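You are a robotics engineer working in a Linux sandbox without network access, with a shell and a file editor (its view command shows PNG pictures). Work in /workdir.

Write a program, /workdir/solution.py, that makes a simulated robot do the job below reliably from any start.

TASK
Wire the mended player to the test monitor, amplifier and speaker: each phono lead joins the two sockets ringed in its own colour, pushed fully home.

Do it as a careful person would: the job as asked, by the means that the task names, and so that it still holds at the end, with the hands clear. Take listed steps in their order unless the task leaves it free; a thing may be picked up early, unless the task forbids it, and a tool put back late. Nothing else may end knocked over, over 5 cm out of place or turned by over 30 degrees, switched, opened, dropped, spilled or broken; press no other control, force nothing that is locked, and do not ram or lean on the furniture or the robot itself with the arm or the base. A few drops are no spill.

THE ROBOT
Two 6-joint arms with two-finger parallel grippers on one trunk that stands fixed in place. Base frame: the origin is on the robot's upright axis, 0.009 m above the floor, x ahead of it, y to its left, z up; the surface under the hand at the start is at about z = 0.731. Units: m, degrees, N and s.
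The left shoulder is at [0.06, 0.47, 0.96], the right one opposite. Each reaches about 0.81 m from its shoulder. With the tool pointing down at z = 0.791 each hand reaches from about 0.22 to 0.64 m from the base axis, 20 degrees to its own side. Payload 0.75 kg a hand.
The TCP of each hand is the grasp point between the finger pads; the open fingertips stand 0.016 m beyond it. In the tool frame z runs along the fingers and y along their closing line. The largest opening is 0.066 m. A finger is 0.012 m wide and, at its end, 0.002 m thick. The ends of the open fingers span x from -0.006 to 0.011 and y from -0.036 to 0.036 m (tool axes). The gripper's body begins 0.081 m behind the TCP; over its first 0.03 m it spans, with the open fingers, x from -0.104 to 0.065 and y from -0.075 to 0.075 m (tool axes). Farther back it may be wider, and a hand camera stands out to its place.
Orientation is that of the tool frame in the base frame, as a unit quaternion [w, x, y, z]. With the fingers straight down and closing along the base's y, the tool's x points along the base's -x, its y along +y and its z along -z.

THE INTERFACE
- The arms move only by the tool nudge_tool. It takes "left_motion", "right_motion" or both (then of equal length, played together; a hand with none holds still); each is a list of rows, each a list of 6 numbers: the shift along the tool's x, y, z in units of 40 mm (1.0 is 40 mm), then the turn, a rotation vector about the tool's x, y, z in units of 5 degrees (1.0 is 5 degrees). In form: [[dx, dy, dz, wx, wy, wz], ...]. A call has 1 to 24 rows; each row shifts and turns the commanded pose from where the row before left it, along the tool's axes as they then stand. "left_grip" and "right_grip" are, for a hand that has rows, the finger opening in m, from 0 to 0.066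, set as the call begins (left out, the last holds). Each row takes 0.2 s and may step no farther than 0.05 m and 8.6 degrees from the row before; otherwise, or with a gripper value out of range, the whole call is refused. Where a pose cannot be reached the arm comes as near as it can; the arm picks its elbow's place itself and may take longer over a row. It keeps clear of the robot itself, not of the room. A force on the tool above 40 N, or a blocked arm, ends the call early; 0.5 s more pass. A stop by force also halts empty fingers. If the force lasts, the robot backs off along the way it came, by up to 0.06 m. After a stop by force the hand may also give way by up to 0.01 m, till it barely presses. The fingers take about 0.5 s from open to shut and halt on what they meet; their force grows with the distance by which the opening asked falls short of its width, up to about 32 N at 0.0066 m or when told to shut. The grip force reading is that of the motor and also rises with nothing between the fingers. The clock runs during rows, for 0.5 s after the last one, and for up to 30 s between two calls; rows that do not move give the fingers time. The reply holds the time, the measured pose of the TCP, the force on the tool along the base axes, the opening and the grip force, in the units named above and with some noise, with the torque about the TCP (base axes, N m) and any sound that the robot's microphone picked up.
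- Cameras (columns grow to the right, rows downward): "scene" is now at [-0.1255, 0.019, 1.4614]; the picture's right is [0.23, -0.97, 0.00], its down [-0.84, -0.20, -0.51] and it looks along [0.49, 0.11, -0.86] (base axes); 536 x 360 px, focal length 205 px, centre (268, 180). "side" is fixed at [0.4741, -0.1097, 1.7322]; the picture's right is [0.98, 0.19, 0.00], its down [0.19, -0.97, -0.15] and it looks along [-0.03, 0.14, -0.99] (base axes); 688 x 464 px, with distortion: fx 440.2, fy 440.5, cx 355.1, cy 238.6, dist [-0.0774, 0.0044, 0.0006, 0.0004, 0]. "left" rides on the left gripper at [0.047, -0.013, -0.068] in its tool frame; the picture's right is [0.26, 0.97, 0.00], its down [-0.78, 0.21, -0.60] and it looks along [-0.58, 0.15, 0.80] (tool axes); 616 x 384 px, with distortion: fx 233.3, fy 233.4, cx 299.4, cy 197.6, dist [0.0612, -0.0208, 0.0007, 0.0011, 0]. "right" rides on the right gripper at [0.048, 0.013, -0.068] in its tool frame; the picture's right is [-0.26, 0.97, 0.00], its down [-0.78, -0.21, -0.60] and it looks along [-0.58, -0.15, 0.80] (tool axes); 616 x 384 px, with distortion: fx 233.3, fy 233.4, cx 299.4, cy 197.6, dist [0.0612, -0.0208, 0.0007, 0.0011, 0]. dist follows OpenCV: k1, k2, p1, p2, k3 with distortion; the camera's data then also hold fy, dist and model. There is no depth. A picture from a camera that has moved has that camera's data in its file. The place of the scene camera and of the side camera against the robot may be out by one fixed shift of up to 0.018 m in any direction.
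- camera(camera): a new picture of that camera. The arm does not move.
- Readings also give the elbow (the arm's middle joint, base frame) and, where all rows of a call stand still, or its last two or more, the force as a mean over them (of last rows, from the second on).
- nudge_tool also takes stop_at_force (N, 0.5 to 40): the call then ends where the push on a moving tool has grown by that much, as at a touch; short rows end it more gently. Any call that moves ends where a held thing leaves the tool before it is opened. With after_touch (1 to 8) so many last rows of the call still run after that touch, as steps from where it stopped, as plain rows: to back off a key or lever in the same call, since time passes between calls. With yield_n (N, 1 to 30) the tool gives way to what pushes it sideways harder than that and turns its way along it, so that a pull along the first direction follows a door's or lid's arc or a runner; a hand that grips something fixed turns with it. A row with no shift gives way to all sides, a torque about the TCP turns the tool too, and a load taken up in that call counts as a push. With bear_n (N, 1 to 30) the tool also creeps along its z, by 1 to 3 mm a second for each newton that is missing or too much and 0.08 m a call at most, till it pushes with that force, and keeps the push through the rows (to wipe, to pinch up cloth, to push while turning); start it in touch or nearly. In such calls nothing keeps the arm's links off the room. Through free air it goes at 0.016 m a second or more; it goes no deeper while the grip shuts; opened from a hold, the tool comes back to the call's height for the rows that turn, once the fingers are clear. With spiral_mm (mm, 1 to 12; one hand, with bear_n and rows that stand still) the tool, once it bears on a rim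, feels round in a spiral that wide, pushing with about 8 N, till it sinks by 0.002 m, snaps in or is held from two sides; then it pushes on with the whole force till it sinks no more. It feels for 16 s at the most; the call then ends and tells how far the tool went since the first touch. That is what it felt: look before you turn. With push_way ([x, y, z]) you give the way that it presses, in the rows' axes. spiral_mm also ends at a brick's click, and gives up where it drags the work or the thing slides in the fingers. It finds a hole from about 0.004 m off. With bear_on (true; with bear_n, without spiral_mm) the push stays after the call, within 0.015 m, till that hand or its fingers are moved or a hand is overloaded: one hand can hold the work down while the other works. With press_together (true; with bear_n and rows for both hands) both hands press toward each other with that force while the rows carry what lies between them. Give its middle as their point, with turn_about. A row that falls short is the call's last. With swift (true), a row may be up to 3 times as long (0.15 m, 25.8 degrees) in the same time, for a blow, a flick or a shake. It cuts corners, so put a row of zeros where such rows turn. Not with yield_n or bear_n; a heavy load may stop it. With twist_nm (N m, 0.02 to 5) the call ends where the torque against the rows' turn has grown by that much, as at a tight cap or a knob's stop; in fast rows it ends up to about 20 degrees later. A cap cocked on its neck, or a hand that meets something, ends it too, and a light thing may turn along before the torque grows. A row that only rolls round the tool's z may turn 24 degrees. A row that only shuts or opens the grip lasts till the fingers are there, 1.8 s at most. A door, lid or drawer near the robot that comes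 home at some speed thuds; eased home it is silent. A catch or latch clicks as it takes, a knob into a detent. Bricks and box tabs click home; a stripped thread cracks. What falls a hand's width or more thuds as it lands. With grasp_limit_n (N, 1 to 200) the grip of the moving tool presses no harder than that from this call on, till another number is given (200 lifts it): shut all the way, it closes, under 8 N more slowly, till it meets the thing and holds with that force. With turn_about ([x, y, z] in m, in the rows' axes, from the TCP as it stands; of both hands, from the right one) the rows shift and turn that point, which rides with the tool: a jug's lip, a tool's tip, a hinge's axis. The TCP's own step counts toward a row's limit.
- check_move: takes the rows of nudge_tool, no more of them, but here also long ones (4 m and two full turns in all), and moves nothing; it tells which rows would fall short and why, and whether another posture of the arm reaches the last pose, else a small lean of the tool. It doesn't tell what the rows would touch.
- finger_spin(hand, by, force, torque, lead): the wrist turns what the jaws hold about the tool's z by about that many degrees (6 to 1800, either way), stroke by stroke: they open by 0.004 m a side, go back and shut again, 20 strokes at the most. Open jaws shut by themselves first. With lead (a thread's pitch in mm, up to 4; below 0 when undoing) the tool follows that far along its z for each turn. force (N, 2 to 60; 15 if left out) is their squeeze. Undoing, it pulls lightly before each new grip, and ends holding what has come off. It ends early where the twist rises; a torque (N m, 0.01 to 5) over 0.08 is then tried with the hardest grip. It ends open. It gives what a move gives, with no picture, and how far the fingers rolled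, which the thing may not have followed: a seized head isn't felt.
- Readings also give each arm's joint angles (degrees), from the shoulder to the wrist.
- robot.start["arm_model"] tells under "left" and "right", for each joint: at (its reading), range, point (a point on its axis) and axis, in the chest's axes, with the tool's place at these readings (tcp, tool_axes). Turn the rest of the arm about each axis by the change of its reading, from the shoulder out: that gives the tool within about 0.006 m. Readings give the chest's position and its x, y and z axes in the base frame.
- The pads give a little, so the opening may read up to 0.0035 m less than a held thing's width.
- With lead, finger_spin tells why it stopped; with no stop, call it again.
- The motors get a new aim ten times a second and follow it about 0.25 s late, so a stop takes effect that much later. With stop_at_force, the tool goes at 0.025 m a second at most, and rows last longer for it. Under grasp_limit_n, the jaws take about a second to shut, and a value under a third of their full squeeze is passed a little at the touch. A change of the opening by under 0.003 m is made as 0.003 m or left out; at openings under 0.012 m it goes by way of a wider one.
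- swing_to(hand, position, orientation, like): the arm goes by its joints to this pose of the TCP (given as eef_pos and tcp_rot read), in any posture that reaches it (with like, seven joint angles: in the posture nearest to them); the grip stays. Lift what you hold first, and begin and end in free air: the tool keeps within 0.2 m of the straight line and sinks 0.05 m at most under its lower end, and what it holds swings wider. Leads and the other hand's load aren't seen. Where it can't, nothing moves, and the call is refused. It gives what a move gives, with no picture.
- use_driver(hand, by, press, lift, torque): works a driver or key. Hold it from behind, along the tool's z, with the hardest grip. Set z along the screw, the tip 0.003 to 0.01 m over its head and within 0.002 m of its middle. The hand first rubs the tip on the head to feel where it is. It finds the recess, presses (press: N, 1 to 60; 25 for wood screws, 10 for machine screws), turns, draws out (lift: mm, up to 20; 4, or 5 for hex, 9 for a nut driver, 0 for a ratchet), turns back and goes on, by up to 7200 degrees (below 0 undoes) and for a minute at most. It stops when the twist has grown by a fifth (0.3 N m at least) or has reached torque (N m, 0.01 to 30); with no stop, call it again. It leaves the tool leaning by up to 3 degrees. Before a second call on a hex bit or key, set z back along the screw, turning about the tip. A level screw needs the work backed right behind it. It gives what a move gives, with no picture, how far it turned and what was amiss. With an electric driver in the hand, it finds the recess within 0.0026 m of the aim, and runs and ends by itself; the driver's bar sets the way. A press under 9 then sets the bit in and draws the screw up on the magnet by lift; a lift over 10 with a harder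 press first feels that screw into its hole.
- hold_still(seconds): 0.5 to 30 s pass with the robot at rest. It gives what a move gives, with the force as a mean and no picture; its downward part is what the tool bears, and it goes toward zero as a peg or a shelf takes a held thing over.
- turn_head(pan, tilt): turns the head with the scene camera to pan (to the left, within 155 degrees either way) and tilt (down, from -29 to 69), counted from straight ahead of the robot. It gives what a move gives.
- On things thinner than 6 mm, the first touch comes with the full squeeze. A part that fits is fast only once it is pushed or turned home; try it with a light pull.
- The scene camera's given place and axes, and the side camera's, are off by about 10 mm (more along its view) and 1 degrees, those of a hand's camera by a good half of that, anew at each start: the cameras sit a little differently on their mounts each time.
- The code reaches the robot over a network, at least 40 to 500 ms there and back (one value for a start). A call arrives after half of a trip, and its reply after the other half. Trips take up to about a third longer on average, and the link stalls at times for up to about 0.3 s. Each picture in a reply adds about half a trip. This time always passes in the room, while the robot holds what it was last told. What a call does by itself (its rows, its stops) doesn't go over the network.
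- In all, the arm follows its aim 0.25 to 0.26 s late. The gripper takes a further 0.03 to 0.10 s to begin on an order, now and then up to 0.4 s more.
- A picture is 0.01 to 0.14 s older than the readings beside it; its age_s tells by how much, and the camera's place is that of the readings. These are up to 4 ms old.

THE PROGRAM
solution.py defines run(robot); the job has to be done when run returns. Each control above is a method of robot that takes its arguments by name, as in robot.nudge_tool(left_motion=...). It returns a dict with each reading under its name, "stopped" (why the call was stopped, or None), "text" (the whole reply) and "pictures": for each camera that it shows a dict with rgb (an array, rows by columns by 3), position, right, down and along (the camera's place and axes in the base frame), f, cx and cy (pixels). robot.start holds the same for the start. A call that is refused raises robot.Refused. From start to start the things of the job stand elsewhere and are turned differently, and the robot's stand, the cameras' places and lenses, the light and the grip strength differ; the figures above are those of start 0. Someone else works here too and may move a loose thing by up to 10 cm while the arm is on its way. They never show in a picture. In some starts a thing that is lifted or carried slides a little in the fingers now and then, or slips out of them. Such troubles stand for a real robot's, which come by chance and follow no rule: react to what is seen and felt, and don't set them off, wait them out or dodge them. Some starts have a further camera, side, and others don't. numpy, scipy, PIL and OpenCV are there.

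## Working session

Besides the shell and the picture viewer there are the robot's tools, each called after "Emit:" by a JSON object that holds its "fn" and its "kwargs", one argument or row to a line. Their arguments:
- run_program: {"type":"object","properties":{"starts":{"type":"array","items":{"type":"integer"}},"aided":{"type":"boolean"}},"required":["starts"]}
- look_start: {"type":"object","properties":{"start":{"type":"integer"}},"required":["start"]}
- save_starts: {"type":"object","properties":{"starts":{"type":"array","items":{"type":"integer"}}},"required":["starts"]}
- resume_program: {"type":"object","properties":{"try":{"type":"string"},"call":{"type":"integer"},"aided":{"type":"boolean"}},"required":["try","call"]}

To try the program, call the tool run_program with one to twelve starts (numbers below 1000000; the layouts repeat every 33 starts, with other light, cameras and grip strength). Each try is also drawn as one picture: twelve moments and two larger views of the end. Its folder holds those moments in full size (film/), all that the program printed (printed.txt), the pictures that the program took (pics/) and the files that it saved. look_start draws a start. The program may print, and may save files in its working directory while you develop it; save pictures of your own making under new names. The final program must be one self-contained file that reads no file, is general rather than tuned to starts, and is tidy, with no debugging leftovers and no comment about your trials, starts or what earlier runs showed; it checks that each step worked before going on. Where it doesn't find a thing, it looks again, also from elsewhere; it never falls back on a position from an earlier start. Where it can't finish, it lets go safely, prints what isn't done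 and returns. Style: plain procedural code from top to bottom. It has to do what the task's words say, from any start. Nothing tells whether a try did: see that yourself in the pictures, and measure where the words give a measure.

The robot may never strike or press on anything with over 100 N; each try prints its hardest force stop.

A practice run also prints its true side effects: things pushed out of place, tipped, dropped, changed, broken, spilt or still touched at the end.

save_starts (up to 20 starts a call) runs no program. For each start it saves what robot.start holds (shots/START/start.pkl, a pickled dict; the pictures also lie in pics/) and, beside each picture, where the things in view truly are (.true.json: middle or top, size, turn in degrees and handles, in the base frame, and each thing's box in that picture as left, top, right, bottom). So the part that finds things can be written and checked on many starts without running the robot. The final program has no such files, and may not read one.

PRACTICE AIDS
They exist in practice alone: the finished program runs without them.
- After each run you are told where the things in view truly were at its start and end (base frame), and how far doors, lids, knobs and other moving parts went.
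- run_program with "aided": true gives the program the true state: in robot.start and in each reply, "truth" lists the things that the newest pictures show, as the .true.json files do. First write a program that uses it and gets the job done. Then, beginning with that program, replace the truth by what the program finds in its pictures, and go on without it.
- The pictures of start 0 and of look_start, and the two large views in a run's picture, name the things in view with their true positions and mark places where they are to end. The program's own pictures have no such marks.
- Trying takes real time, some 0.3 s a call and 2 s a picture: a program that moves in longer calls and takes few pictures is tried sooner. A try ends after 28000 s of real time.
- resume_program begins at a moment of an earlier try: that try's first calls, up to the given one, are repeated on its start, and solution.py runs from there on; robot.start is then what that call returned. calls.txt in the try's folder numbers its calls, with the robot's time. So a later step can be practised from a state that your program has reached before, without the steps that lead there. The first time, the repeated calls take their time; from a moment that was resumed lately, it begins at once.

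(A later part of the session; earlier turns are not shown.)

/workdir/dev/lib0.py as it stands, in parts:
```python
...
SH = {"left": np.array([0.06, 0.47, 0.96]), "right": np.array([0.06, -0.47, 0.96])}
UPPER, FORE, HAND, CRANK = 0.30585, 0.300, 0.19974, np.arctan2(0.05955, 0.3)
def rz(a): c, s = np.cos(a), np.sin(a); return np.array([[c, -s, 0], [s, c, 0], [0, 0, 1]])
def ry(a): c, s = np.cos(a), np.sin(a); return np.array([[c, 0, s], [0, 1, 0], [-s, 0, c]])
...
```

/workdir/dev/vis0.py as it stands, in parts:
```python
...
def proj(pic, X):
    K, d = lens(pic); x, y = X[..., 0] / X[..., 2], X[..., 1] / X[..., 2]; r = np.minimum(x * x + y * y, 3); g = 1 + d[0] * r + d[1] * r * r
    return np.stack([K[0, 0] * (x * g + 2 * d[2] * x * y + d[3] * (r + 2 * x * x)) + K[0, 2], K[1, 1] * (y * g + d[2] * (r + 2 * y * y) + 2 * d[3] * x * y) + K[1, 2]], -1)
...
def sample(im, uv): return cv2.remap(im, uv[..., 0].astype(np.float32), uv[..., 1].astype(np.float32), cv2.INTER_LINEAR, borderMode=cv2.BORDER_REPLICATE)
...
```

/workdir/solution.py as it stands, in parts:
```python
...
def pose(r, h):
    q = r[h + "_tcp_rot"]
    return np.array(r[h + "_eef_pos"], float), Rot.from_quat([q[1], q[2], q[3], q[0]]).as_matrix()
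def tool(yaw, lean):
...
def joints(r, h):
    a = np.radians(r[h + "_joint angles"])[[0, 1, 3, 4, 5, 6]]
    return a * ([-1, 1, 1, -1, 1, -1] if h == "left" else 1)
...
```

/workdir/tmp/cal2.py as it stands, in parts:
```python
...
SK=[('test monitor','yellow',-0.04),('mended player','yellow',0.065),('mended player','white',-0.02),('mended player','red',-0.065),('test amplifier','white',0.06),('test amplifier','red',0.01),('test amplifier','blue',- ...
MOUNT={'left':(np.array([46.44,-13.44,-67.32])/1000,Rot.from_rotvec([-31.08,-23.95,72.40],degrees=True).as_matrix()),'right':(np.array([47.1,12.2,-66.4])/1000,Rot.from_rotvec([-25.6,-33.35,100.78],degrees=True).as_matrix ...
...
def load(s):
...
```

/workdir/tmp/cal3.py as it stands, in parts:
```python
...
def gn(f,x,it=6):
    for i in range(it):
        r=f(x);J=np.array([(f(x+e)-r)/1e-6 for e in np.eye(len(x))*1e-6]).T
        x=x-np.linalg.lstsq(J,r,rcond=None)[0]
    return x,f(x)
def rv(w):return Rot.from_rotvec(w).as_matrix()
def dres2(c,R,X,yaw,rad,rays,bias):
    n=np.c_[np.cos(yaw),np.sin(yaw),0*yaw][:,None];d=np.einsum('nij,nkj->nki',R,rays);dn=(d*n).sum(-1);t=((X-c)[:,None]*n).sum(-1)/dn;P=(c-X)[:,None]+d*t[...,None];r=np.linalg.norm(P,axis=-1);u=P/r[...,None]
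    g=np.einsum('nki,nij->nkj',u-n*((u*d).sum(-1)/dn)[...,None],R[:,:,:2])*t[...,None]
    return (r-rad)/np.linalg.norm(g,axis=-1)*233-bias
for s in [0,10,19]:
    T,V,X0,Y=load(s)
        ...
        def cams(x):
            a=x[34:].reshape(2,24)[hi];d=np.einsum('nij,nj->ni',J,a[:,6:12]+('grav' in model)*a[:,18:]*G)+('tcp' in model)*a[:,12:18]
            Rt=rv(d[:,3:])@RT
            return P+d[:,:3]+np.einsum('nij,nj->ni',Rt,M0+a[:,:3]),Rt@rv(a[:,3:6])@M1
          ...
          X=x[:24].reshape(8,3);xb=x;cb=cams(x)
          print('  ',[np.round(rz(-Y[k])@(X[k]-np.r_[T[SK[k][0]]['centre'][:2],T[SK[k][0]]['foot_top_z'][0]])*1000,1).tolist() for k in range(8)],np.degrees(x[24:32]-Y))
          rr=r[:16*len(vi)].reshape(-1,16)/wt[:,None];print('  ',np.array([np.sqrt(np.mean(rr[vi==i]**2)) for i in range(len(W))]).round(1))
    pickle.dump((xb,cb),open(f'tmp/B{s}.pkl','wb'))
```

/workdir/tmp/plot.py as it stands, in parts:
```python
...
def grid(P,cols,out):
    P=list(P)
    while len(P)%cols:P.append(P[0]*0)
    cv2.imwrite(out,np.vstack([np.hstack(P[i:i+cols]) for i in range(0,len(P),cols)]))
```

```bash
cd /workdir; cat > tmp/cal4.py <<'E'
src=open('tmp/cal3.py').read();exec(src[:src.index('for s in')])
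for s in [0,10,19]:
    T,V,X0,Y=load(s)
    W=V
    hi=np.array([v['h']=='right' for v in W])*1;J=np.array([v['J'] for v in W]);G=np.array([v['g'] for v in W]);P=np.array([v['p'] for v in W]);RT=np.array([v['Rt'] for v in W]);Q=np.array([v['q'] for v in W]);CQ=np.array([v['cq'] for v in W])
    G[:,5]=np.cross(RT[:,:,0]*-0.02,[0,0,-4]).__mul__(RT[:,:,2]).sum(1)
    for j in (3,4):G[:,j]+=(np.cross(RT[:,:,0]*-0.02,[0,0,-4])*J[:,3:,j]).sum(1)
    DIR=np.zeros_like(Q)
    for i in range(2,len(Q)):DIR[i]=np.clip(DIR[i-2]+np.degrees(Q[i]-Q[i-2])/0.2,-1,1)
    M0=np.array([MOUNT[v['h']][0] for v in W]);M1=np.array([MOUNT[v['h']][1] for v in W])
    vi=np.array([i for i,v in enumerate(W) for o in v['O']]);ki=np.array([o[0] for v in W for o in v['O']]);RY=np.array([o[1] for v in W for o in v['O']])
    wt=np.where(vi<34,1,0.5)
    F=dict(none=G*0,grav=G,sg=np.tanh(G/0.05),sg2=np.tanh(G/0.3),dir=DIR,lag=np.degrees(CQ-Q)*[1,1,1,0,1,0],scale=Q-np.array([Q[hi==i].mean(0) for i in hi]))
    for model in F:
        def cams(x):
            a=x[34:].reshape(2,24)[hi];d=np.einsum('nij,nj->ni',J,a[:,6:12]+a[:,18:]*F[model])
            Rt=rv(d[:,3:])@RT
            return P+d[:,:3]+np.einsum('nij,nj->ni',Rt,M0+a[:,:3]),Rt@rv(a[:,3:6])@M1
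        sig=np.r_[[0.004]*3,[0.01]*3,[0.03]*6,[0.005]*3,[0.03]*3,[0.05]*6]
        def f(x,pt=False):
            X=x[:24].reshape(8,3);c,R=cams(x)
            r=dres2(c[vi],R[vi],X[ki],x[24+ki],x[32],RY,x[33])
            return np.r_[(r*wt[:,None]).ravel(),x[34:]/np.tile(sig,2),((X-X0)[:,0]*np.cos(Y)+(X-X0)[:,1]*np.sin(Y))[1:7]/0.0003,np.diff(X[:,2])/0.0001,(x[24:32]-Y)/0.05,(x[32]-0.0115)/0.001,x[33]]
        x=pickle.load(open(f'tmp/B{s}.pkl','rb'))[0];x[34:].reshape(2,24)[:,12:]=0;x,r=gn(f,x,4)
        n=16*(vi<34).sum()
        print(s,model,'rms %.3f %.3f rad %.2f h %.1f'%(np.sqrt(np.mean(r[:n]**2)),2*np.sqrt(np.mean(r[n:16*len(vi)]**2)),x[32]*1000,1000*(x[2]-X0[0,2]+0.04)),np.degrees(x[34:].reshape(2,24)[:,18:]).ravel())
E
time python3 tmp/cal4.py
```

```text
0 none rms 0.336 0.221 rad 11.30 h 38.3 [ 0.  0. -0. -0. -0.  0.  0. -0.  0.  0. -0. -0.]
0 grav rms 0.312 0.227 rad 11.31 h 40.7 [ 0.    0.01  0.01 -0.26 -0.12  0.11  0.    0.04  0.04 -0.25  0.02 -3.08]
0 sg rms 0.322 0.226 rad 11.31 h 37.9 [-0.   -0.15  0.12 -0.02  0.01 -0.02 -0.   -0.51  0.46 -0.07  0.02 -0.24]
0 sg2 rms 0.328 0.225 rad 11.31 h 38.1 [ 0.   -0.16  0.12 -0.04  0.01 -0.19  0.   -0.48  0.44 -0.07  0.02 -1.79]
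0 dir rms 0.324 0.235 rad 11.29 h 38.4 [ 0.    0.01  0.    0.   -0.    0.01 -0.    0.01  0.01  0.01  0.01 -0.03]
0 lag rms 0.329 0.229 rad 11.29 h 38.1 [ 0.01  0.01  0.02  0.   -0.03  0.   -0.01  0.01  0.03 -0.    0.03  0.  ]
0 scale rms 0.290 0.217 rad 11.36 h 39.1 [-0.04 -0.12 -0.06 -0.01 -0.08 -0.02  0.35  0.14 -0.59  0.01 -0.69  0.09]
10 none rms 0.585 0.332 rad 11.53 h 33.6 [ 0.  0.  0.  0.  0. -0.  0.  0.  0.  0.  0. -0.]
10 grav rms 0.534 0.338 rad 11.48 h 38.7 [-0.   -0.06  0.13 -0.53 -0.75  1.69 -0.    0.05  0.   -0.78 -0.32 -4.55]
10 sg rms 0.552 0.337 rad 11.51 h 35.1 [ 0.    0.48 -0.61 -0.03 -0.1   1.6   0.   -0.11  0.43 -0.07 -0.02 -0.53]
10 sg2 rms 0.543 0.334 rad 11.51 h 36.6 [ 0.    0.44 -0.64 -0.23 -0.23  4.36 -0.   -0.14  0.4  -0.23 -0.12 -2.74]
10 dir rms 0.552 0.348 rad 11.52 h 33.0 [ 0.03  0.01  0.02 -0.04 -0.02  0.02  0.02  0.02  0.01  0.01  0.04  0.02]
10 lag rms 0.567 0.347 rad 11.52 h 33.2 [ 0.08  0.05  0.1  -0.    0.11  0.   -0.01  0.03  0.01 -0.   -0.07  0.  ]
10 scale rms 0.528 0.314 rad 11.43 h 32.4 [-0.96 -1.38 -0.28 -0.15 -0.16 -0.24  0.56  0.25 -0.35 -0.06 -0.32  0.09]
19 none rms 0.420 0.364 rad 11.62 h 36.1 [-0. -0.  0.  0.  0.  0.  0.  0. -0. -0.  0.  0.]
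19 grav rms 0.378 0.349 rad 11.60 h 36.5 [-0.   -0.06  0.06 -0.8  -0.43 -1.16 -0.   -0.01 -0.02  0.26 -0.03 -0.33]
19 sg rms 0.385 0.360 rad 11.61 h 37.4 [-0.   -0.   -0.14 -0.18 -0.07  0.3   0.   -0.07 -0.22  0.04 -0.02 -0.06]
19 sg2 rms 0.379 0.356 rad 11.61 h 38.1 [ 0.    0.04 -0.2  -0.42 -0.18  0.52  0.   -0.15 -0.18  0.09 -0.03 -0.39]
19 dir rms 0.411 0.363 rad 11.62 h 35.6 [ 0.01  0.    0.02 -0.04  0.01  0.03 -0.01 -0.01  0.   -0.   -0.   -0.02]
19 lag rms 0.415 0.376 rad 11.62 h 36.1 [ 0.05  0.01  0.02  0.    0.06  0.   -0.02 -0.01  0.   -0.    0.    0.  ]
19 scale rms 0.376 0.338 rad 11.58 h 33.0 [-0.07 -0.39  0.04 -0.07 -0.05 -0.16 -0.28 -0.37 -0.12 -0.02 -0.15  0.03]
real	0m8.006s
user	0m15.312s
sys	0m0.131s
```

```bash
cd /workdir; cat > tmp/cal5.py <<'E'
src=open('tmp/cal3.py').read();exec(src[:src.index('for s in')])
for s in [0,10,19]:
    T,V,X0,Y=load(s)
    W=V
    hi=np.array([v['h']=='right' for v in W])*1;J=np.array([v['J'] for v in W]);G=np.array([v['g'] for v in W]);P=np.array([v['p'] for v in W]);RT=np.array([v['Rt'] for v in W]);Q=np.array([v['q'] for v in W]);CQ=np.array([v['cq'] for v in W])
    M0=np.array([MOUNT[v['h']][0] for v in W]);M1=np.array([MOUNT[v['h']][1] for v in W])
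    L=np.array([[(rz(q[0])@ry(q[1]+CRANK))[:,2],(rz(q[0])@ry(q[1]+q[2]))[:,2]] for q in Q])
    vi=np.array([i for i,v in enumerate(W) for o in v['O']]);ki=np.array([o[0] for v in W for o in v['O']]);RY=np.array([o[1] for v in W for o in v['O']])
    wt=np.where(vi<34,1,0.5)
    for model in ['none','lens','base','link','lens grav','lens grav base','lens grav base link']:
        def cams(x):
            a=x[34:].reshape(2,30)[hi];d=np.einsum('nij,nj->ni',J,a[:,6:12]+a[:,18:24]*G*('grav' in model))
            if 'base' in model:d=d+np.c_[a[:,12:15]+np.cross(a[:,15:18],P-[0.06,0,0.96]),a[:,15:18]]
            if 'link' in model:d[:,:3]+=np.einsum('nk,nki->ni',a[:,28:30],L)
            Rt=rv(d[:,3:])@RT
            return P+d[:,:3]+np.einsum('nij,nj->ni',Rt,M0+a[:,:3]),Rt@rv(a[:,3:6])@M1,a[vi,24:28]*('lens' in model)
        sig=np.r_[[0.004]*3,[0.01]*3,[0.03]*6,[0.002]*3,[0.005]*3,[0.02]*6,[0.02]*4,[0.002]*2]
        def f(x,pt=False):
            X=x[:24].reshape(8,3);c,R,l=cams(x)
            ry_=RY.copy();ry_[...,:2]=RY[...,:2]*(1+l[:,None,:1]+l[:,None,3:]*(RY[...,:2]**2).sum(-1)[...,None])+l[:,None,1:3]
            r=dres2(c[vi],R[vi],X[ki],x[24+ki],x[32],ry_,x[33])
            return np.r_[(r*wt[:,None]).ravel(),x[34:]/np.tile(sig,2),((X-X0)[:,0]*np.cos(Y)+(X-X0)[:,1]*np.sin(Y))[1:7]/0.0003,np.diff(X[:,2])/0.0001,(x[24:32]-Y)/0.05,(x[32]-0.0115)/0.001,x[33]]
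        xb=pickle.load(open(f'tmp/B{s}.pkl','rb'))[0];x=np.r_[xb[:34],np.c_[xb[34:].reshape(2,24)[:,:12],np.zeros((2,18))].ravel()];x,r=gn(f,x,4)
        n=16*(vi<34).sum();A=x[34:].reshape(2,30)
        print(s,model,'rms %.3f %.3f rad %.2f b %.2f h %.1f'%(np.sqrt(np.mean(r[:n]**2)),2*np.sqrt(np.mean(r[n:16*len(vi)]**2)),x[32]*1000,x[33],1000*(x[2]-X0[0,2]+0.04)))
        if model=='lens grav':
          for a in A:print('   mount',a[:3]*1000,np.degrees(a[3:6]),'joint',np.degrees(a[6:12]),'g',np.degrees(a[18:24]),'lens',a[24:28]*[100,233,233,100])
          X=x[:24].reshape(8,3);pickle.dump((x,cams(x)),open(f'tmp/C{s}.pkl','wb'))
          print('  ',[np.round(rz(-Y[k])@(X[k]-np.r_[T[SK[k][0]]['centre'][:2],T[SK[k][0]]['foot_top_z'][0]])*1000,1).tolist() for k in range(8)],np.degrees(x[24:32]-Y))
E
time python3 tmp/cal5.py
```

```text
0 none rms 0.336 0.221 rad 11.30 b 0.18 h 38.3
0 lens rms 0.322 0.227 rad 11.29 b 0.19 h 38.0
0 base rms 0.277 0.226 rad 11.37 b 0.13 h 41.7
0 link rms 0.297 0.223 rad 11.32 b 0.15 h 40.2
0 lens grav rms 0.307 0.229 rad 11.29 b 0.18 h 40.1
   mount [ 4.7  -6.89 -8.4 ] [-0.08  0.21  0.05] joint [-0.65 -0.36  0.09  2.61  0.32  0.37] g [ 0.    0.    0.02 -0.21 -0.1   0.  ] lens [0.09 0.03 0.06 0.09]
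   mount [  1.53  -5.66 -11.42] [-0.4   0.63 -0.  ] joint [ 0.06 -1.16  0.66  2.24 -2.2   2.84] g [-0.    0.03  0.05 -0.16 -0.02 -0.  ] lens [-0.58 -0.75  1.94 -0.41]
   [[-86.2, -32.4, 40.1], [-90.4, 76.6, 40.1], [-90.1, -13.2, 40.2], [-89.5, -73.0, 40.3], [-90.5, 72.0, 40.3], [-89.9, 12.3, 40.3], [-89.2, -67.2, 40.4], [-90.6, 16.2, 40.3]] [ 0.55  0.34  0.17  1.98  0.56  1.2   0.07 -0.55]
0 lens grav base rms 0.257 0.232 rad 11.37 b 0.13 h 42.6
0 lens grav base link rms 0.256 0.228 rad 11.37 b 0.13 h 43.2
10 none rms 0.585 0.332 rad 11.53 b 0.12 h 33.6
10 lens rms 0.571 0.335 rad 11.57 b 0.08 h 33.1
10 base rms 0.482 0.251 rad 11.55 b 0.08 h 38.6
10 link rms 0.569 0.320 rad 11.53 b 0.12 h 33.1
10 lens grav rms 0.534 0.338 rad 11.52 b 0.09 h 37.8
   mount [ 2.84  0.97 -3.7 ] [-0.16 -0.13  1.13] joint [ 1.24  1.37 -1.65 -0.71  3.82  0.95] g [-0.   -0.07  0.14 -0.55 -0.77 -0.  ] lens [ 0.64 -0.86  0.11  0.48]
   mount [  0.23  -3.48 -10.52] [ 0.37 -0.15 -0.04] joint [ 0.48 -0.73  0.79  1.16 -3.01 -0.45] g [-0.    0.05 -0.02 -0.83 -0.36 -0.  ] lens [-0.98 -1.06  0.84 -0.36]
   [[-89.2, -32.4, 37.8], [-91.5, 77.8, 37.7], [-90.2, -11.9, 37.7], [-89.6, -71.6, 37.7], [-90.1, 73.9, 37.6], [-89.7, 14.2, 37.6], [-89.0, -65.6, 37.7], [-86.5, 15.2, 37.6]] [3.17 0.65 1.12 1.2  0.84 1.2  0.3  1.28]
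10 lens grav base rms 0.429 0.249 rad 11.60 b 0.03 h 42.9
10 lens grav base link rms 0.424 0.245 rad 11.58 b 0.04 h 42.4
19 none rms 0.420 0.364 rad 11.62 b -0.02 h 36.1
19 lens rms 0.405 0.356 rad 11.64 b -0.03 h 36.2
19 base rms 0.341 0.320 rad 11.60 b -0.00 h 36.5
19 link rms 0.381 0.341 rad 11.65 b 0.01 h 33.0
19 lens grav rms 0.371 0.342 rad 11.62 b -0.03 h 36.6
   mount [ 2.12  5.92 -9.17] [-0.05  1.04  0.41] joint [ 0.51  0.8  -0.68  0.62  2.18  4.07] g [ 0.   -0.06  0.05 -0.81 -0.5   0.  ] lens [-0.12  0.51  0.99  0.07]
   mount [-1.92 -6.33  2.86] [-0.29 -0.3   0.09] joint [-0.15 -0.02 -0.26  0.57  0.41 -0.02] g [ 0.   -0.01  0.    0.38  0.   -0.  ] lens [-0.26  0.74  1.07 -0.07]
   [[-88.7, -34.5, 36.6], [-90.7, 75.9, 36.6], [-90.5, -14.3, 36.6], [-90.3, -74.2, 36.8], [-89.3, 70.6, 36.9], [-89.9, 10.4, 36.9], [-90.0, -69.8, 37.0], [-88.1, 10.6, 37.0]] [2.14 0.73 0.46 0.27 0.11 0.13 0.21 0.51]
19 lens grav base rms 0.301 0.306 rad 11.64 b -0.06 h 39.9
19 lens grav base link rms 0.300 0.306 rad 11.65 b -0.05 h 39.3
real	0m9.989s
user	0m19.187s
sys	0m0.121s
```

```bash
cd /workdir; cat > tmp/cal6.py <<'E'
src=open('tmp/cal3.py').read();exec(src[:src.index('for s in')])
def frames(h,q):
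    A=rz(q[0]);U=A@ry(q[1]+CRANK);B=A@ry(q[1]+q[2]);C=B@rz(q[3]);D=C@ry(q[4]);E=D@rz(q[5])
    e=SH[h]+U[:,2]*UPPER;w=e+B[:,2]*FORE;p=w+E[:,2]*HAND
    return [(np.eye(3),SH[h]),(A,SH[h]),(U,SH[h]),(B,e),(C,w-0.1*B[:,2]),(D,w),(E,w+0.105*E[:,2])],p
for s in [0,10,19]:
    T,V,X0,Y=load(s)
    W=V
    hi=np.array([v['h']=='right' for v in W])*1;J=np.array([v['J'] for v in W]);G=np.array([v['g'] for v in W]);P=np.array([v['p'] for v in W]);RT=np.array([v['Rt'] for v in W]);Q=np.array([v['q'] for v in W]);CQ=np.array([v['cq'] for v in W])
    M0=np.array([MOUNT[v['h']][0] for v in W]);M1=np.array([MOUNT[v['h']][1] for v in W])
    FR=[frames(v['h'],v['q']) for v in W]
    ROT=np.array([np.hstack([np.r_[np.cross(R.T,p-o).T,R] for R,o in F]) for F,p in FR]);TRA=np.array([np.hstack([np.r_[R,R*0] for R,o in F]) for F,p in FR])
    vi=np.array([i for i,v in enumerate(W) for o in v['O']]);ki=np.array([o[0] for v in W for o in v['O']]);RY=np.array([o[1] for v in W for o in v['O']])
    wt=np.where(vi<34,1,0.5)
    sn=lambda k:np.concatenate([J*np.sin(k*Q)[:,None],J*np.cos(k*Q)[:,None]],2)*0.005
    B=dict(rot=ROT*0.005,tra=TRA*0.002,grav=J*G[:,None]*0.01,s1=sn(1),s2=sn(2),s3=sn(3))
    for model in ['rot','tra','rot tra','rot tra grav','s1','s2','s3','rot tra grav s1 s2']:
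        BB=np.concatenate([J*0.03]+[B[m] for m in model.split()],2)
        def cams(x):
            a=x[34:].reshape(2,-1)[hi];d=np.einsum('nij,nj->ni',BB,a[:,6:])
            Rt=rv(d[:,3:])@RT
            return P+d[:,:3]+np.einsum('nij,nj->ni',Rt,M0+a[:,:3]*0.005),Rt@rv(a[:,3:6]*0.01)@M1
        def f(x,pt=False):
            X=x[:24].reshape(8,3);c,R=cams(x)
            r=dres2(c[vi],R[vi],X[ki],x[24+ki],x[32],RY,x[33])
            return np.r_[(r*wt[:,None]).ravel(),x[34:],((X-X0)[:,0]*np.cos(Y)+(X-X0)[:,1]*np.sin(Y))[1:7]/0.0003,np.diff(X[:,2])/0.0001,(x[24:32]-Y)/0.05,(x[32]-0.0115)/0.001,x[33]]
        xb=pickle.load(open(f'tmp/B{s}.pkl','rb'))[0];a=xb[34:].reshape(2,24);x=np.r_[xb[:34],np.c_[a[:,:3]/0.005,a[:,3:6]/0.01,a[:,6:12]/0.03,np.zeros((2,BB.shape[2]-6))].ravel()];x,r=gn(f,x,4)
        n=16*(vi<34).sum()
        print(s,model,'rms %.3f %.3f rad %.2f b %.2f h %.1f'%(np.sqrt(np.mean(r[:n]**2)),2*np.sqrt(np.mean(r[n:16*len(vi)]**2)),x[32]*1000,x[33],1000*(x[2]-X0[0,2]+0.04)))
E
time python3 tmp/cal6.py
```

```text
0 rot rms 0.272 0.223 rad 11.30 b 0.17 h 38.0
0 tra rms 0.263 0.221 rad 11.34 b 0.13 h 39.4
0 rot tra rms 0.250 0.219 rad 11.35 b 0.12 h 39.6
0 rot tra grav rms 0.243 0.218 rad 11.34 b 0.12 h 40.4
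0 s1 rms 0.268 0.216 rad 11.34 b 0.14 h 38.1
0 s2 rms 0.268 0.217 rad 11.32 b 0.15 h 37.9
0 s3 rms 0.277 0.220 rad 11.30 b 0.18 h 39.2
0 rot tra grav s1 s2 rms 0.222 0.214 rad 11.35 b 0.11 h 37.0
10 rot rms 0.512 0.317 rad 11.52 b 0.08 h 36.9
10 tra rms 0.462 0.264 rad 11.49 b 0.13 h 33.6
10 rot tra rms 0.431 0.260 rad 11.56 b 0.05 h 36.5
10 rot tra grav rms 0.410 0.265 rad 11.55 b 0.05 h 38.5
10 s1 rms 0.485 0.303 rad 11.47 b 0.13 h 32.2
10 s2 rms 0.447 0.299 rad 11.46 b 0.15 h 30.3
10 s3 rms 0.452 0.315 rad 11.45 b 0.18 h 29.5
10 rot tra grav s1 s2 rms 0.329 0.247 rad 11.53 b 0.05 h 34.4
19 rot rms 0.334 0.336 rad 11.71 b -0.12 h 40.3
19 tra rms 0.324 0.317 rad 11.64 b -0.00 h 33.3
19 rot tra rms 0.309 0.311 rad 11.70 b -0.06 h 36.4
19 rot tra grav rms 0.305 0.311 rad 11.69 b -0.06 h 36.9
19 s1 rms 0.348 0.330 rad 11.60 b -0.01 h 34.1
19 s2 rms 0.320 0.322 rad 11.63 b -0.02 h 34.3
19 s3 rms 0.323 0.329 rad 11.67 b -0.03 h 34.1
19 rot tra grav s1 s2 rms 0.265 0.304 rad 11.66 b -0.04 h 35.9
real	0m12.942s
user	0m22.856s
sys	0m0.129s
```

```bash
cd /workdir; cat > tmp/fz.py <<'E'
import pickle,cv2,numpy as np
L=[]
for s in [10,19]:
    log=pickle.load(open(f'runs/005_start{s}/log.pkl','rb'))
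    P=[l[2]['pictures'][l[1]]['rgb'] for l in log if l[0]=='pic']
    for i in (20,23):
        im=(255*(P[i][100:300,180:440,::-1]/255.)**0.55).astype(np.uint8)
        L.append(cv2.resize(im,None,fx=3,fy=3,interpolation=cv2.INTER_CUBIC))
cv2.imwrite('tmp/a.png',np.vstack([np.hstack(L[:2]),np.hstack(L[2:])]))
E
python3 tmp/fz.py
```

```text
(no output)
```

View /workdir/tmp/a.png

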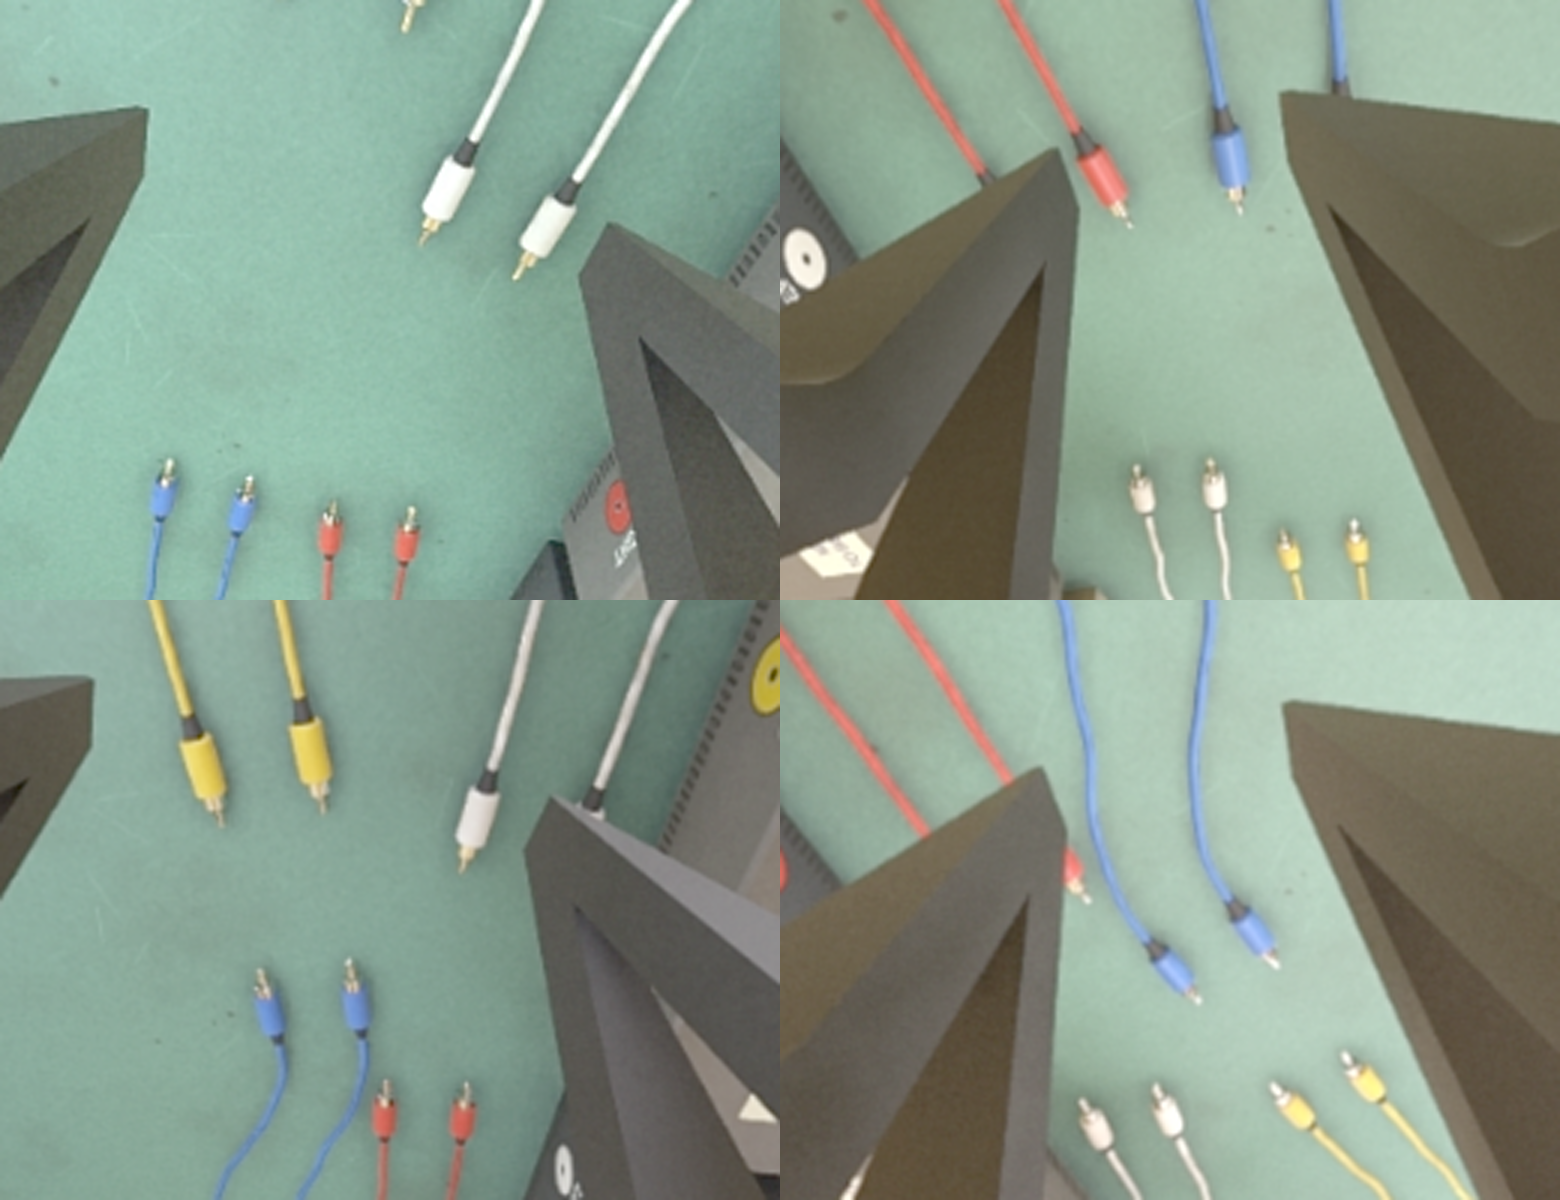

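```bash
cd /workdir; cat > tmp/fing.py <<'E'
src=open('tmp/cal3.py').read();exec(src[:src.index('for s in')])
def edges(sh,w):
    a=np.array([-0.0035,sh[0],0.016]);b=np.array([-0.0035+sh[1],sh[0],0.016])
    E=[]
    for sg in(-1,1):
        for p,d,t in((a,np.array([-sh[2],sh[3],-1]),np.linspace(0.035,0.002,14)),(a,(b-a),np.linspace(0.15,0.85,8)),(b+[0,sh[6],0],np.array([sh[4],sh[5],-1]),np.linspace(0.002,0.022,12))):
            P=p+t[:,None]*d+[0,w/2,0];D=np.tile(d/np.linalg.norm(d)*np.sign(t[1]-t[0])*sg,(len(t),1));E.append(np.c_[P,D]*[1,sg,1,1,sg,1])
    return np.vstack(E)
def pr(o,m,P):
    M=MOUNT[o['h']];return proj(o['pic'],(P-M[0]-m[...,:3])@(rv(m[3:])@M[1] if m.shape[-1]==6 else M[1]))
def nrm(o,m,E):
    t=pr(o,m,E[:,:3]+E[:,3:]*1e-4)-pr(o,m,E[:,:3]);t/=np.linalg.norm(t,axis=1)[:,None];return np.c_[t[:,1],-t[:,0]]
O=[];m0=[]
for s in [0,10,19]:
    log=pickle.load(open(f'runs/005_start{s}/log.pkl','rb'));P=[]
    for l in log:
        if l[0]=='hold':last=l[2]
        if l[0]=='pic':P.append(dict(h=l[1],pic=l[2]['pictures'][l[1]],w=last[l[1]+'_gripper_width'],k=len(m0)+(l[1]=='right')))
    O+=P[20:26];m0+=list(pickle.load(open(f'tmp/C{s}.pkl','rb'))[0][34:].reshape(2,30)[:,:6])
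m0=np.array(m0);print([o['w'] for o in O])
sh=np.array([0,0.012,0.25,0,0.25,0.5,0.002]);m=m0.copy();m[:,3:]=0
for o in O:
    o['g']=cv2.GaussianBlur(o['pic']['rgb'][:,:,1].astype(np.float32),(0,0),0.8)
for it,rng in enumerate([25,20,12,8,5,3,3]):
    for o in O:
        E=edges(sh,o['w']);uv=pr(o,m[o['k']],E[:,:3]);n=nrm(o,m[o['k']],E);s=np.arange(-rng,rng+.01,.25)
        g=np.maximum(np.diff(np.minimum(sample(o['g'],uv[:,None]+n[:,None]*s[:,None]),np.median(o['g'][:150])),axis=1),0);k=g.argmax(1);g=np.maximum(g-0.4*g.max(1)[:,None],1e-9)*(abs(np.arange(g.shape[1])-k[:,None])<10)
        o['t']=uv+n*(g@(s[1:]-.125)/g.sum(1))[:,None];o['n']=n
    def f(x):
        M=x[7:].reshape(6,6)
        return np.concatenate([((pr(o,M[o['k']],edges(x[:7],o['w'])[:,:3])-o['t'])*o['n']).sum(1) for o in O]+[M[:,3:].ravel()/0.01,[x[0]/0.002,(x[1]-0.012)/0.001,(x[6]-0.002)/0.001]])
    r=least_squares(f,np.r_[sh,m.ravel()],loss='cauchy',f_scale=rng/6,x_scale='jac');sh=r.x[:7];m=r.x[7:].reshape(6,6)
    print(np.median(abs(r.fun)),sh*[1e3,1e3,100,100,100,100,1e3])
for a,b in zip(m,m0):print(a[:3]*1000,np.degrees(a[3:]),b[:3]*1000,np.degrees(b[3:]))
L=[]
for o in O[::3]:
    im=cv2.resize(o['pic']['rgb'][:,:,::-1],None,fx=2,fy=2)
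    for p in pr(o,m[o['k']],edges(sh,o['w'])[:,:3]):cv2.circle(im,tuple(np.round(p*2+.5).astype(int)),1,(0,0,255),-1)
    L.append(im[200:600,350:900])
grid(L,3,'tmp/a.png')
E
python3 tmp/fing.py
```

```text
[0.0661, 0.0661, 0.0301, 0.0301, 0.0119, 0.0119, 0.0659, 0.0659, 0.0301, 0.0301, 0.0122, 0.0122, 0.066, 0.066, 0.0299, 0.0299, 0.012, 0.012]
0.40620027582963536 [ 0.06  8.94 39.89 10.04 20.36 42.04  1.32]
0.28662754580639827 [-0.02  9.39 38.27 10.6  19.67 45.19  1.69]
0.22004626433435476 [ 0.01  9.39 38.04 10.52 20.36 44.12  1.84]
0.19170499976663613 [ 0.02  9.49 37.72 10.45 20.58 43.35  1.87]
0.1762259694861223 [ 0.04  9.54 37.09 10.27 20.85 42.87  1.82]
0.16393457873068562 [ 0.05  9.59 36.88 10.27 21.   42.78  1.81]
0.16441259059368613 [ 0.04  9.59 36.92 10.3  21.03 42.74  1.81]
[ 3.56 -6.82 -8.02] [-0.19  0.08  0.55] [ 4.7  -6.89 -8.4 ] [-0.08  0.21  0.05]
[-1.82 -5.67 -8.68] [-0.02  0.13  0.07] [  1.53  -5.66 -11.42] [-0.4   0.63 -0.  ]
[ 1.77 -2.6  -5.45] [-0.3  -0.14 -0.15] [ 2.84  0.97 -3.7 ] [-0.16 -0.13  1.13]
[-3.21 -5.34 -5.14] [ 0.58 -0.61 -0.4 ] [  0.23  -3.48 -10.52] [ 0.37 -0.15 -0.04]
[ 0.67  5.72 -9.51] [-0.13  0.28 -0.36] [ 2.12  5.92 -9.17] [-0.05  1.04  0.41]
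[-5.23 -5.46  2.88] [-0.22 -0.56  0.27] [-1.92 -6.33  2.86] [-0.29 -0.3   0.09]
```

View /workdir/tmp/a.png

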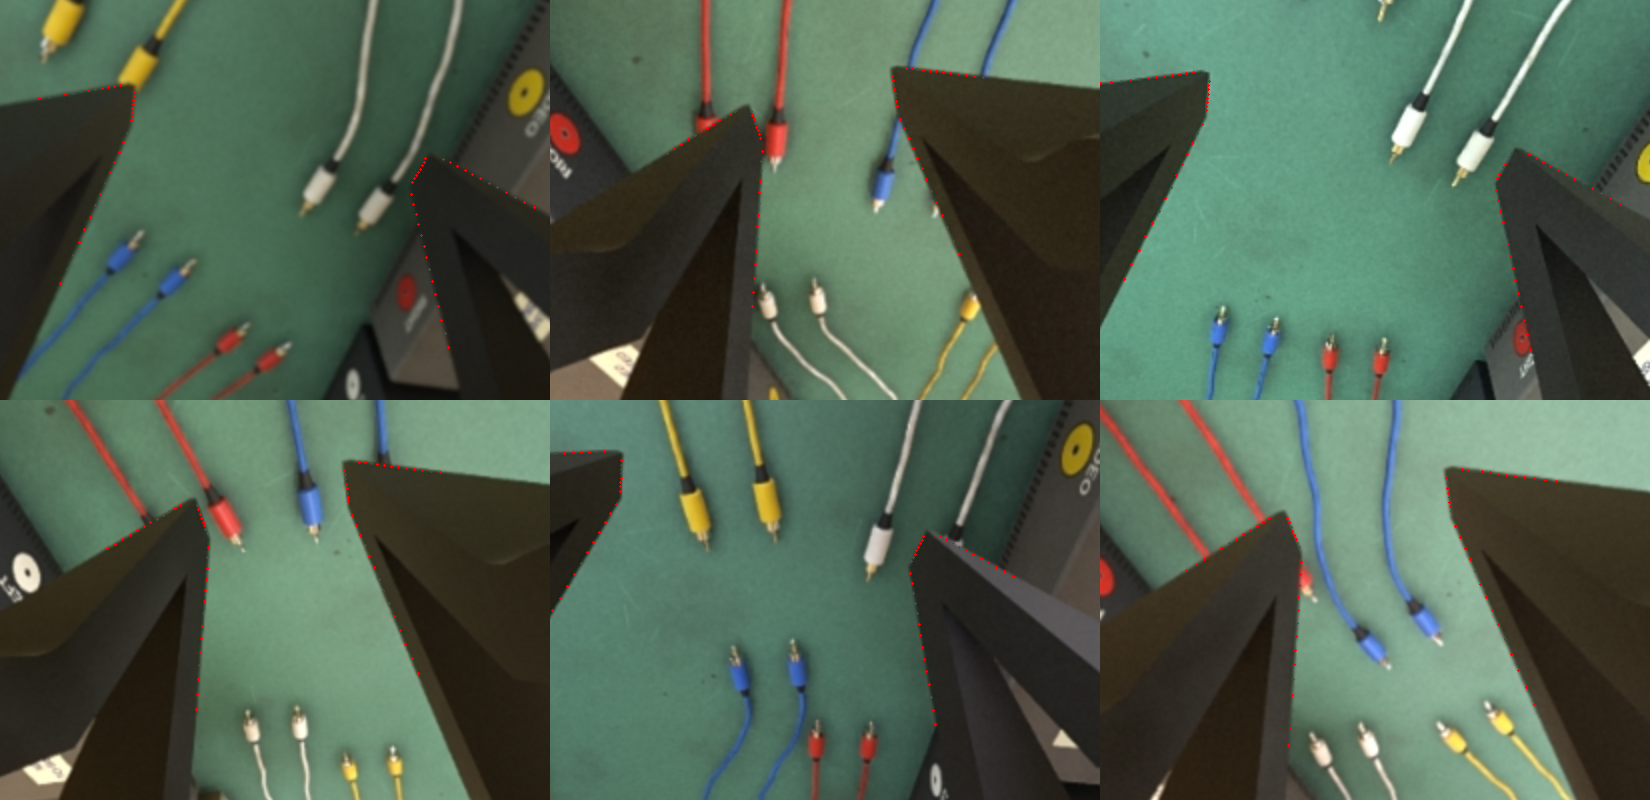

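```bash
cd /workdir
cat > dev/p1_base.py <<'E'
"""Plug four phono leads into the sockets ringed in their own colours."""
import itertools

import cv2
import numpy as np
from scipy.optimize import least_squares
from scipy.spatial.transform import Rotation

HANDS = ("left", "right")
SIDE = {"left": 1, "right": -1}
UP = np.array([0.0, 0.0, 1.0])

# The arms. Joint angles are in radians and counted the same way on both sides.
SHOULDER = {hand: np.array([0.06, 0.47 * SIDE[hand], 0.96]) for hand in HANDS}
UPPER_ARM, FOREARM, WRIST_TO_TCP = 0.30585, 0.300, 0.19974
CRANK = np.arctan2(0.05955, 0.300)
JOINT_MIN = np.radians([-170, -100, 22, -168, -100, -168])
JOINT_MAX = np.radians([170, 67, 160, 168, 120, 168])
STICTION = np.radians([0.30, 0.68, 0.50, 0.10, 0.12, 0.10])

# What is known about each arm: command, last reading and calibration.
ARM = {hand: {} for hand in HANDS}


# ---------------------------------------------------------------- geometry

def about(axis, angle):
    """Rotation matrix (or a stack of them) about the x, y or z axis."""
    i, j = {"x": (1, 2), "y": (2, 0), "z": (0, 1)}[axis]
    matrix = np.zeros(np.shape(angle) + (3, 3)) + np.eye(3)
    matrix[..., i, i] = matrix[..., j, j] = np.cos(angle)
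    matrix[..., j, i] = np.sin(angle)
    matrix[..., i, j] = -np.sin(angle)
    return matrix


def from_rotvec(vector):
    return Rotation.from_rotvec(vector).as_matrix()


def to_rotvec(matrix):
    return Rotation.from_matrix(matrix).as_rotvec()


def length(vector):
    return np.linalg.norm(vector, axis=-1)


def unit(vector):
    return vector / length(vector)[..., None]


def wrap(angle):
    return (angle + np.pi) % (2 * np.pi) - np.pi


def direction(heading, rise=0.0):
    return np.array([np.cos(heading) * np.cos(rise), np.sin(heading) * np.cos(rise), np.sin(rise)])


def tool_axes(heading, lean, roll=0.0):
    """Fingers pointing down, leaned toward the heading and rolled about it (both in degrees)."""
    return about("z", heading) @ about("x", np.radians(roll)) @ about("y", np.pi - np.radians(lean))


# -------------------------------------------------------------- kinematics

def chain(hand, joints):
    """Elbow, wrist, TCP and tool axes for one set of joint angles or a stack of them."""
    q = np.moveaxis(joints, -1, 0)
    waist = about("z", q[0])
    forearm = waist @ about("y", q[1] + q[2])
    axes = forearm @ about("z", q[3]) @ about("y", q[4]) @ about("z", q[5])
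    elbow = SHOULDER[hand] + UPPER_ARM * (waist @ about("y", q[1] + CRANK))[..., 2]
    wrist = elbow + FOREARM * forearm[..., 2]
    return elbow, wrist, wrist + WRIST_TO_TCP * axes[..., 2], axes


def forward(hand, joints):
    return chain(hand, joints)[2:]


def jacobian(hand, joints):
    tcp, axes = forward(hand, joints + 1e-5 * np.eye(7, 6))
    return np.c_[tcp[:6] - tcp[6], to_rotvec(axes[:6] @ axes[6].T)].T / 1e-5


def joint_step(hand, joints, shift, turn):
    """The small joint motion for this shift of the TCP; the turn gives way at a straight wrist."""
    weights = np.array([1, 1, 1, 0.05, 0.05, 0.05])
    weighted = jacobian(hand, joints) * weights[:, None]
    damping = np.diag([1e-6, 1e-6, 1e-6, 4e-5, 1e-6, 1e-6])
    return np.linalg.solve(weighted.T @ weighted + damping, weighted.T @ (np.r_[shift, turn] * weights))


def postures(hand, tcp, axes):
    """The sets of joint angles within the limits that reach this pose."""
    wrist = tcp - WRIST_TO_TCP * axes[:, 2] - SHOULDER[hand]
    span = length(wrist)
    if not 0.1 < span < UPPER_ARM + FOREARM:
        return []
    at_shoulder = np.arccos((UPPER_ARM ** 2 + span ** 2 - FOREARM ** 2) / (2 * UPPER_ARM * span))
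    at_elbow = np.arccos((UPPER_ARM ** 2 + FOREARM ** 2 - span ** 2) / (2 * UPPER_ARM * FOREARM))
    waist = np.arctan2(wrist[1], wrist[0])
    shoulder = np.arccos(wrist[2] / span) - at_shoulder - CRANK
    elbow = np.pi - at_elbow + CRANK
    rest = (about("z", waist) @ about("y", shoulder + elbow)).T @ axes
    roll, twist = np.arctan2(rest[1, 2], rest[0, 2]), np.arctan2(rest[2, 1], -rest[2, 0])
    bend = np.arccos(np.clip(rest[2, 2], -1, 1))
    both = wrap(np.array([[waist, shoulder, elbow, roll, bend, twist],
                          [waist, shoulder, elbow, roll + np.pi, -bend, twist + np.pi]]))
    return [q for q in both if np.all((q > JOINT_MIN) & (q < JOINT_MAX))]


def corrected(hand, offsets, shift, joints, tcp, axes):
    """The true pose behind a reading, given the arm's joint offsets and the shift of its base."""
    read_tcp, read_axes = forward(hand, joints)
    true_tcp, true_axes = forward(hand, joints + offsets)
    return tcp + true_tcp - read_tcp + shift, true_axes @ np.swapaxes(read_axes, -1, -2) @ axes


def tool_pose(hand):
    arm = ARM[hand]
    return corrected(hand, arm["offsets"], arm["shift"], arm["joints"], arm["tcp"], arm["axes"])


def true_joints(hand):
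    return ARM[hand]["joints"] + ARM[hand]["offsets"]


# ------------------------------------------------------------------ motion

def take_reading(hand, reply):
    ARM[hand].update(
        tcp=np.array(reply[hand + "_eef_pos"]),
        axes=Rotation.from_quat(np.roll(reply[hand + "_tcp_rot"], -1)).as_matrix(),
        joints=np.radians(np.delete(reply[hand + "_joint angles"], 2)) * np.where([1, 0, 0, 1, 0, 1], -SIDE[hand], 1),
        force=np.array(reply[hand + "_force"]),
        opening=reply[hand + "_gripper_width"])


def restart_command(hand):
    """Take the command to be where the arm stands, as at the start and after a call cut short."""
    arm = ARM[hand]
    arm.update(command=(arm["tcp"], arm["axes"]), aim=arm["joints"], preload=np.zeros(6))


def drive(robot, hand, aims, grip=None, pause=0):
    """Run the motors through these angles, leading each joint by its stiction. False if cut short."""
    arm = ARM[hand]
    rows = []
    for aim in aims:
        arm["preload"] = np.clip(arm["preload"] + 8 * (aim - arm["aim"]), -STICTION, STICTION)
        (old_tcp, old_axes), (tcp, axes) = arm["command"], forward(hand, aim + arm["preload"])
        turn = to_rotvec(old_axes.T @ axes)
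        parts = 1 + int(max(length(tcp - old_tcp) / 0.045, length(turn) / 0.145))
        for part in range(parts):
            shift = (tcp - old_tcp) @ old_axes @ from_rotvec(turn * part / parts)
            rows.append((np.r_[shift / 0.04, np.degrees(turn) / 5] / parts).tolist())
        arm.update(command=(tcp, axes), aim=aim)
    rows += [[0.0] * 6] * pause
    fingers = {} if grip is None else {hand + "_grip": grip}
    for first in range(0, len(rows), 24):
        reply = robot.nudge_tool(**{hand + "_motion": rows[first:first + 24]}, **fingers)
        take_reading(hand, reply)
        if reply["stopped"] or "out of reach" in reply["text"]:
            restart_command(hand)
            return False
    return True
E
cat > dev/e3.py <<'E'
import pickle
np.set_printoptions(precision=2, suppress=True, linewidth=200)
def run(robot):
    rng = np.random.default_rng(0)
    for h in HANDS:
        take_reading(h, robot.start); restart_command(h); ARM[h].update(offsets=np.zeros(6), shift=np.zeros(3))
    h = 'left'; arm = ARM[h]; log = []
    for p, R in [(np.array([0.42, 0.10, 0.80]), tool_axes(0, 40)), (np.array([0.42, 0.28, 0.80]), tool_axes(-0.3, 42))]:
        q = min(postures(h, p, R), key=lambda q: abs(q[3]))
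        drive(robot, h, np.linspace(arm['aim'], q, 20))
        for k in range(12):
            t = p + rng.normal(size=3) * 0.006
            E = []
            for it in range(7):
                a, A = tool_pose(h)
                dq = joint_step(h, arm['joints'], t - a, to_rotvec(R @ A.T) * (it < 2))
                if k % 2 and it >= 3:
                    J = jacobian(h, arm['joints']); W = np.diag([0.2, 1, 1, .03, .03, .03]) @ J[:, 3:]
                    dq = np.r_[0, 0, 0, np.linalg.solve(W.T @ W + 1e-5 * np.eye(3), W.T @ np.r_[(t - a) * [0.2, 1, 1], 0, 0, 0])]
                drive(robot, h, [arm['aim'] + dq], pause=2 * (k // 2 % 2))
                log.append(dict(arm))
                E.append((tool_pose(h)[0] - t) * 1000)
            print('wrist' if k % 2 else 'all  ', k // 2 % 2, *np.round(E, 1))
    pickle.dump(log, open('log.pkl', 'wb'))
    print(' ' * 3000)
E
cat dev/p1_base.py dev/e3.py > solution.py; python3 -c "
import pickle,numpy as np
for s in range(0,33,4):
  p=pickle.load(open(f'shots/{s}/start.pkl','rb'))['pictures']['scene'];im=p['rgb'].astype(int)
  o=[]
  for u in (200,268,330):
    g=np.nonzero(im[:,u,1]-im[:,u,0]>20)[0]
    d=p['along']+p['right']*(u-p['cx'])/p['f']+p['down']*(g.max()+.5-p['cy'])/p['f'];o.append(round((p['position']+d*(0.833-p['position'][2])/d[2])[0],3))
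  print(s,*o)
"
```

```text
0 0.18 0.181 0.181
4 0.196 0.197 0.203
8 0.217 0.208 0.204
12 0.168 0.172 0.174
16 0.198 0.197 0.197
20 0.188 0.19 0.227
24 0.185 0.185 0.187
28 0.171 0.173 0.173Traceback (most recent call last):
  File "<string>", line 8, in <module>
    d=p['along']+p['right']*(u-p['cx'])/p['f']+p['down']*(g.max()+.5-p['cy'])/p['f'];o.append(round((p['position']+d*(0.833-p['position'][2])/d[2])[0],3))
                                                          ~~~~~^^
    return umr_maximum(a, axis, None, out, keepdims, initial, where)
ValueError: zero-size array to reduction operation maximum which has no identity
```

Emit:
{"fn": "run_program", "kwargs": {
  "starts": [10],
  "aided": true
}}

```text
start 10: the program ran to its end; ended at 176 s after 170 calls; force stops 0; side effects: none; picture: runs/006_start10/film.png
truly, at the start (base frame, m): yellow phono lead middle [0.367, 0.332, 0.736]; yellow phono plug middle [0.345, 0.194, 0.74], turned -1.0 degrees; yellow phono plug middle [0.389, 0.194, 0.74], turned -4.0 degrees; white phono lead middle [0.462, 0.247, 0.736]; white phono plug middle [0.423, 0.113, 0.74], turned 174.0 degrees; white phono plug middle [0.466, 0.108, 0.74], turned -11.0 degrees; red phono lead middle [0.47, -0.237, 0.736]; red phono plug middle [0.425, -0.105, 0.74], turned 8.0 degrees; red phono plug middle [0.468, -0.098, 0.74], turned -166.0 degrees; blue phono lead middle [0.349, -0.238, 0.736]; blue phono plug middle [0.329, -0.1, 0.74], turned 180.0 degrees; blue phono plug middle [0.373, -0.101, 0.74], turned 180.0 degrees; test monitor middle [0.608, 0.306, 0.83], turned -86.0 degrees; mended player middle [0.635, 0.067, 0.768], turned -91.0 degrees
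truly, at the end (base frame, m): yellow phono lead middle [0.367, 0.332, 0.736]; yellow phono plug middle [0.345, 0.194, 0.74], turned -1.0 degrees; yellow phono plug middle [0.389, 0.194, 0.74], turned 0.0 degrees; white phono lead middle [0.462, 0.247, 0.736]; white phono plug middle [0.423, 0.113, 0.74], turned 174.0 degrees; white phono plug middle [0.466, 0.108, 0.74], turned -11.0 degrees; red phono lead middle [0.47, -0.237, 0.736]; red phono plug middle [0.425, -0.105, 0.74], turned 8.0 degrees; red phono plug middle [0.468, -0.098, 0.74], turned -166.0 degrees; blue phono lead middle [0.349, -0.238, 0.736]; blue phono plug middle [0.329, -0.1, 0.74], turned 180.0 degrees; blue phono plug middle [0.373, -0.101, 0.74], turned 180.0 degrees; test monitor middle [0.608, 0.306, 0.83], turned -86.0 degrees; mended player middle [0.635, 0.067, 0.768], turned -91.0 degrees; blue cloth middle [0.579, 0.687, 0.754], its own corners [[0.708, 0.637, 0.734], [0.664, 0.713, 0.734], [0.516, 0.75, 0.734], [0.447, 0.608, 0.755]], 28% lying open
```

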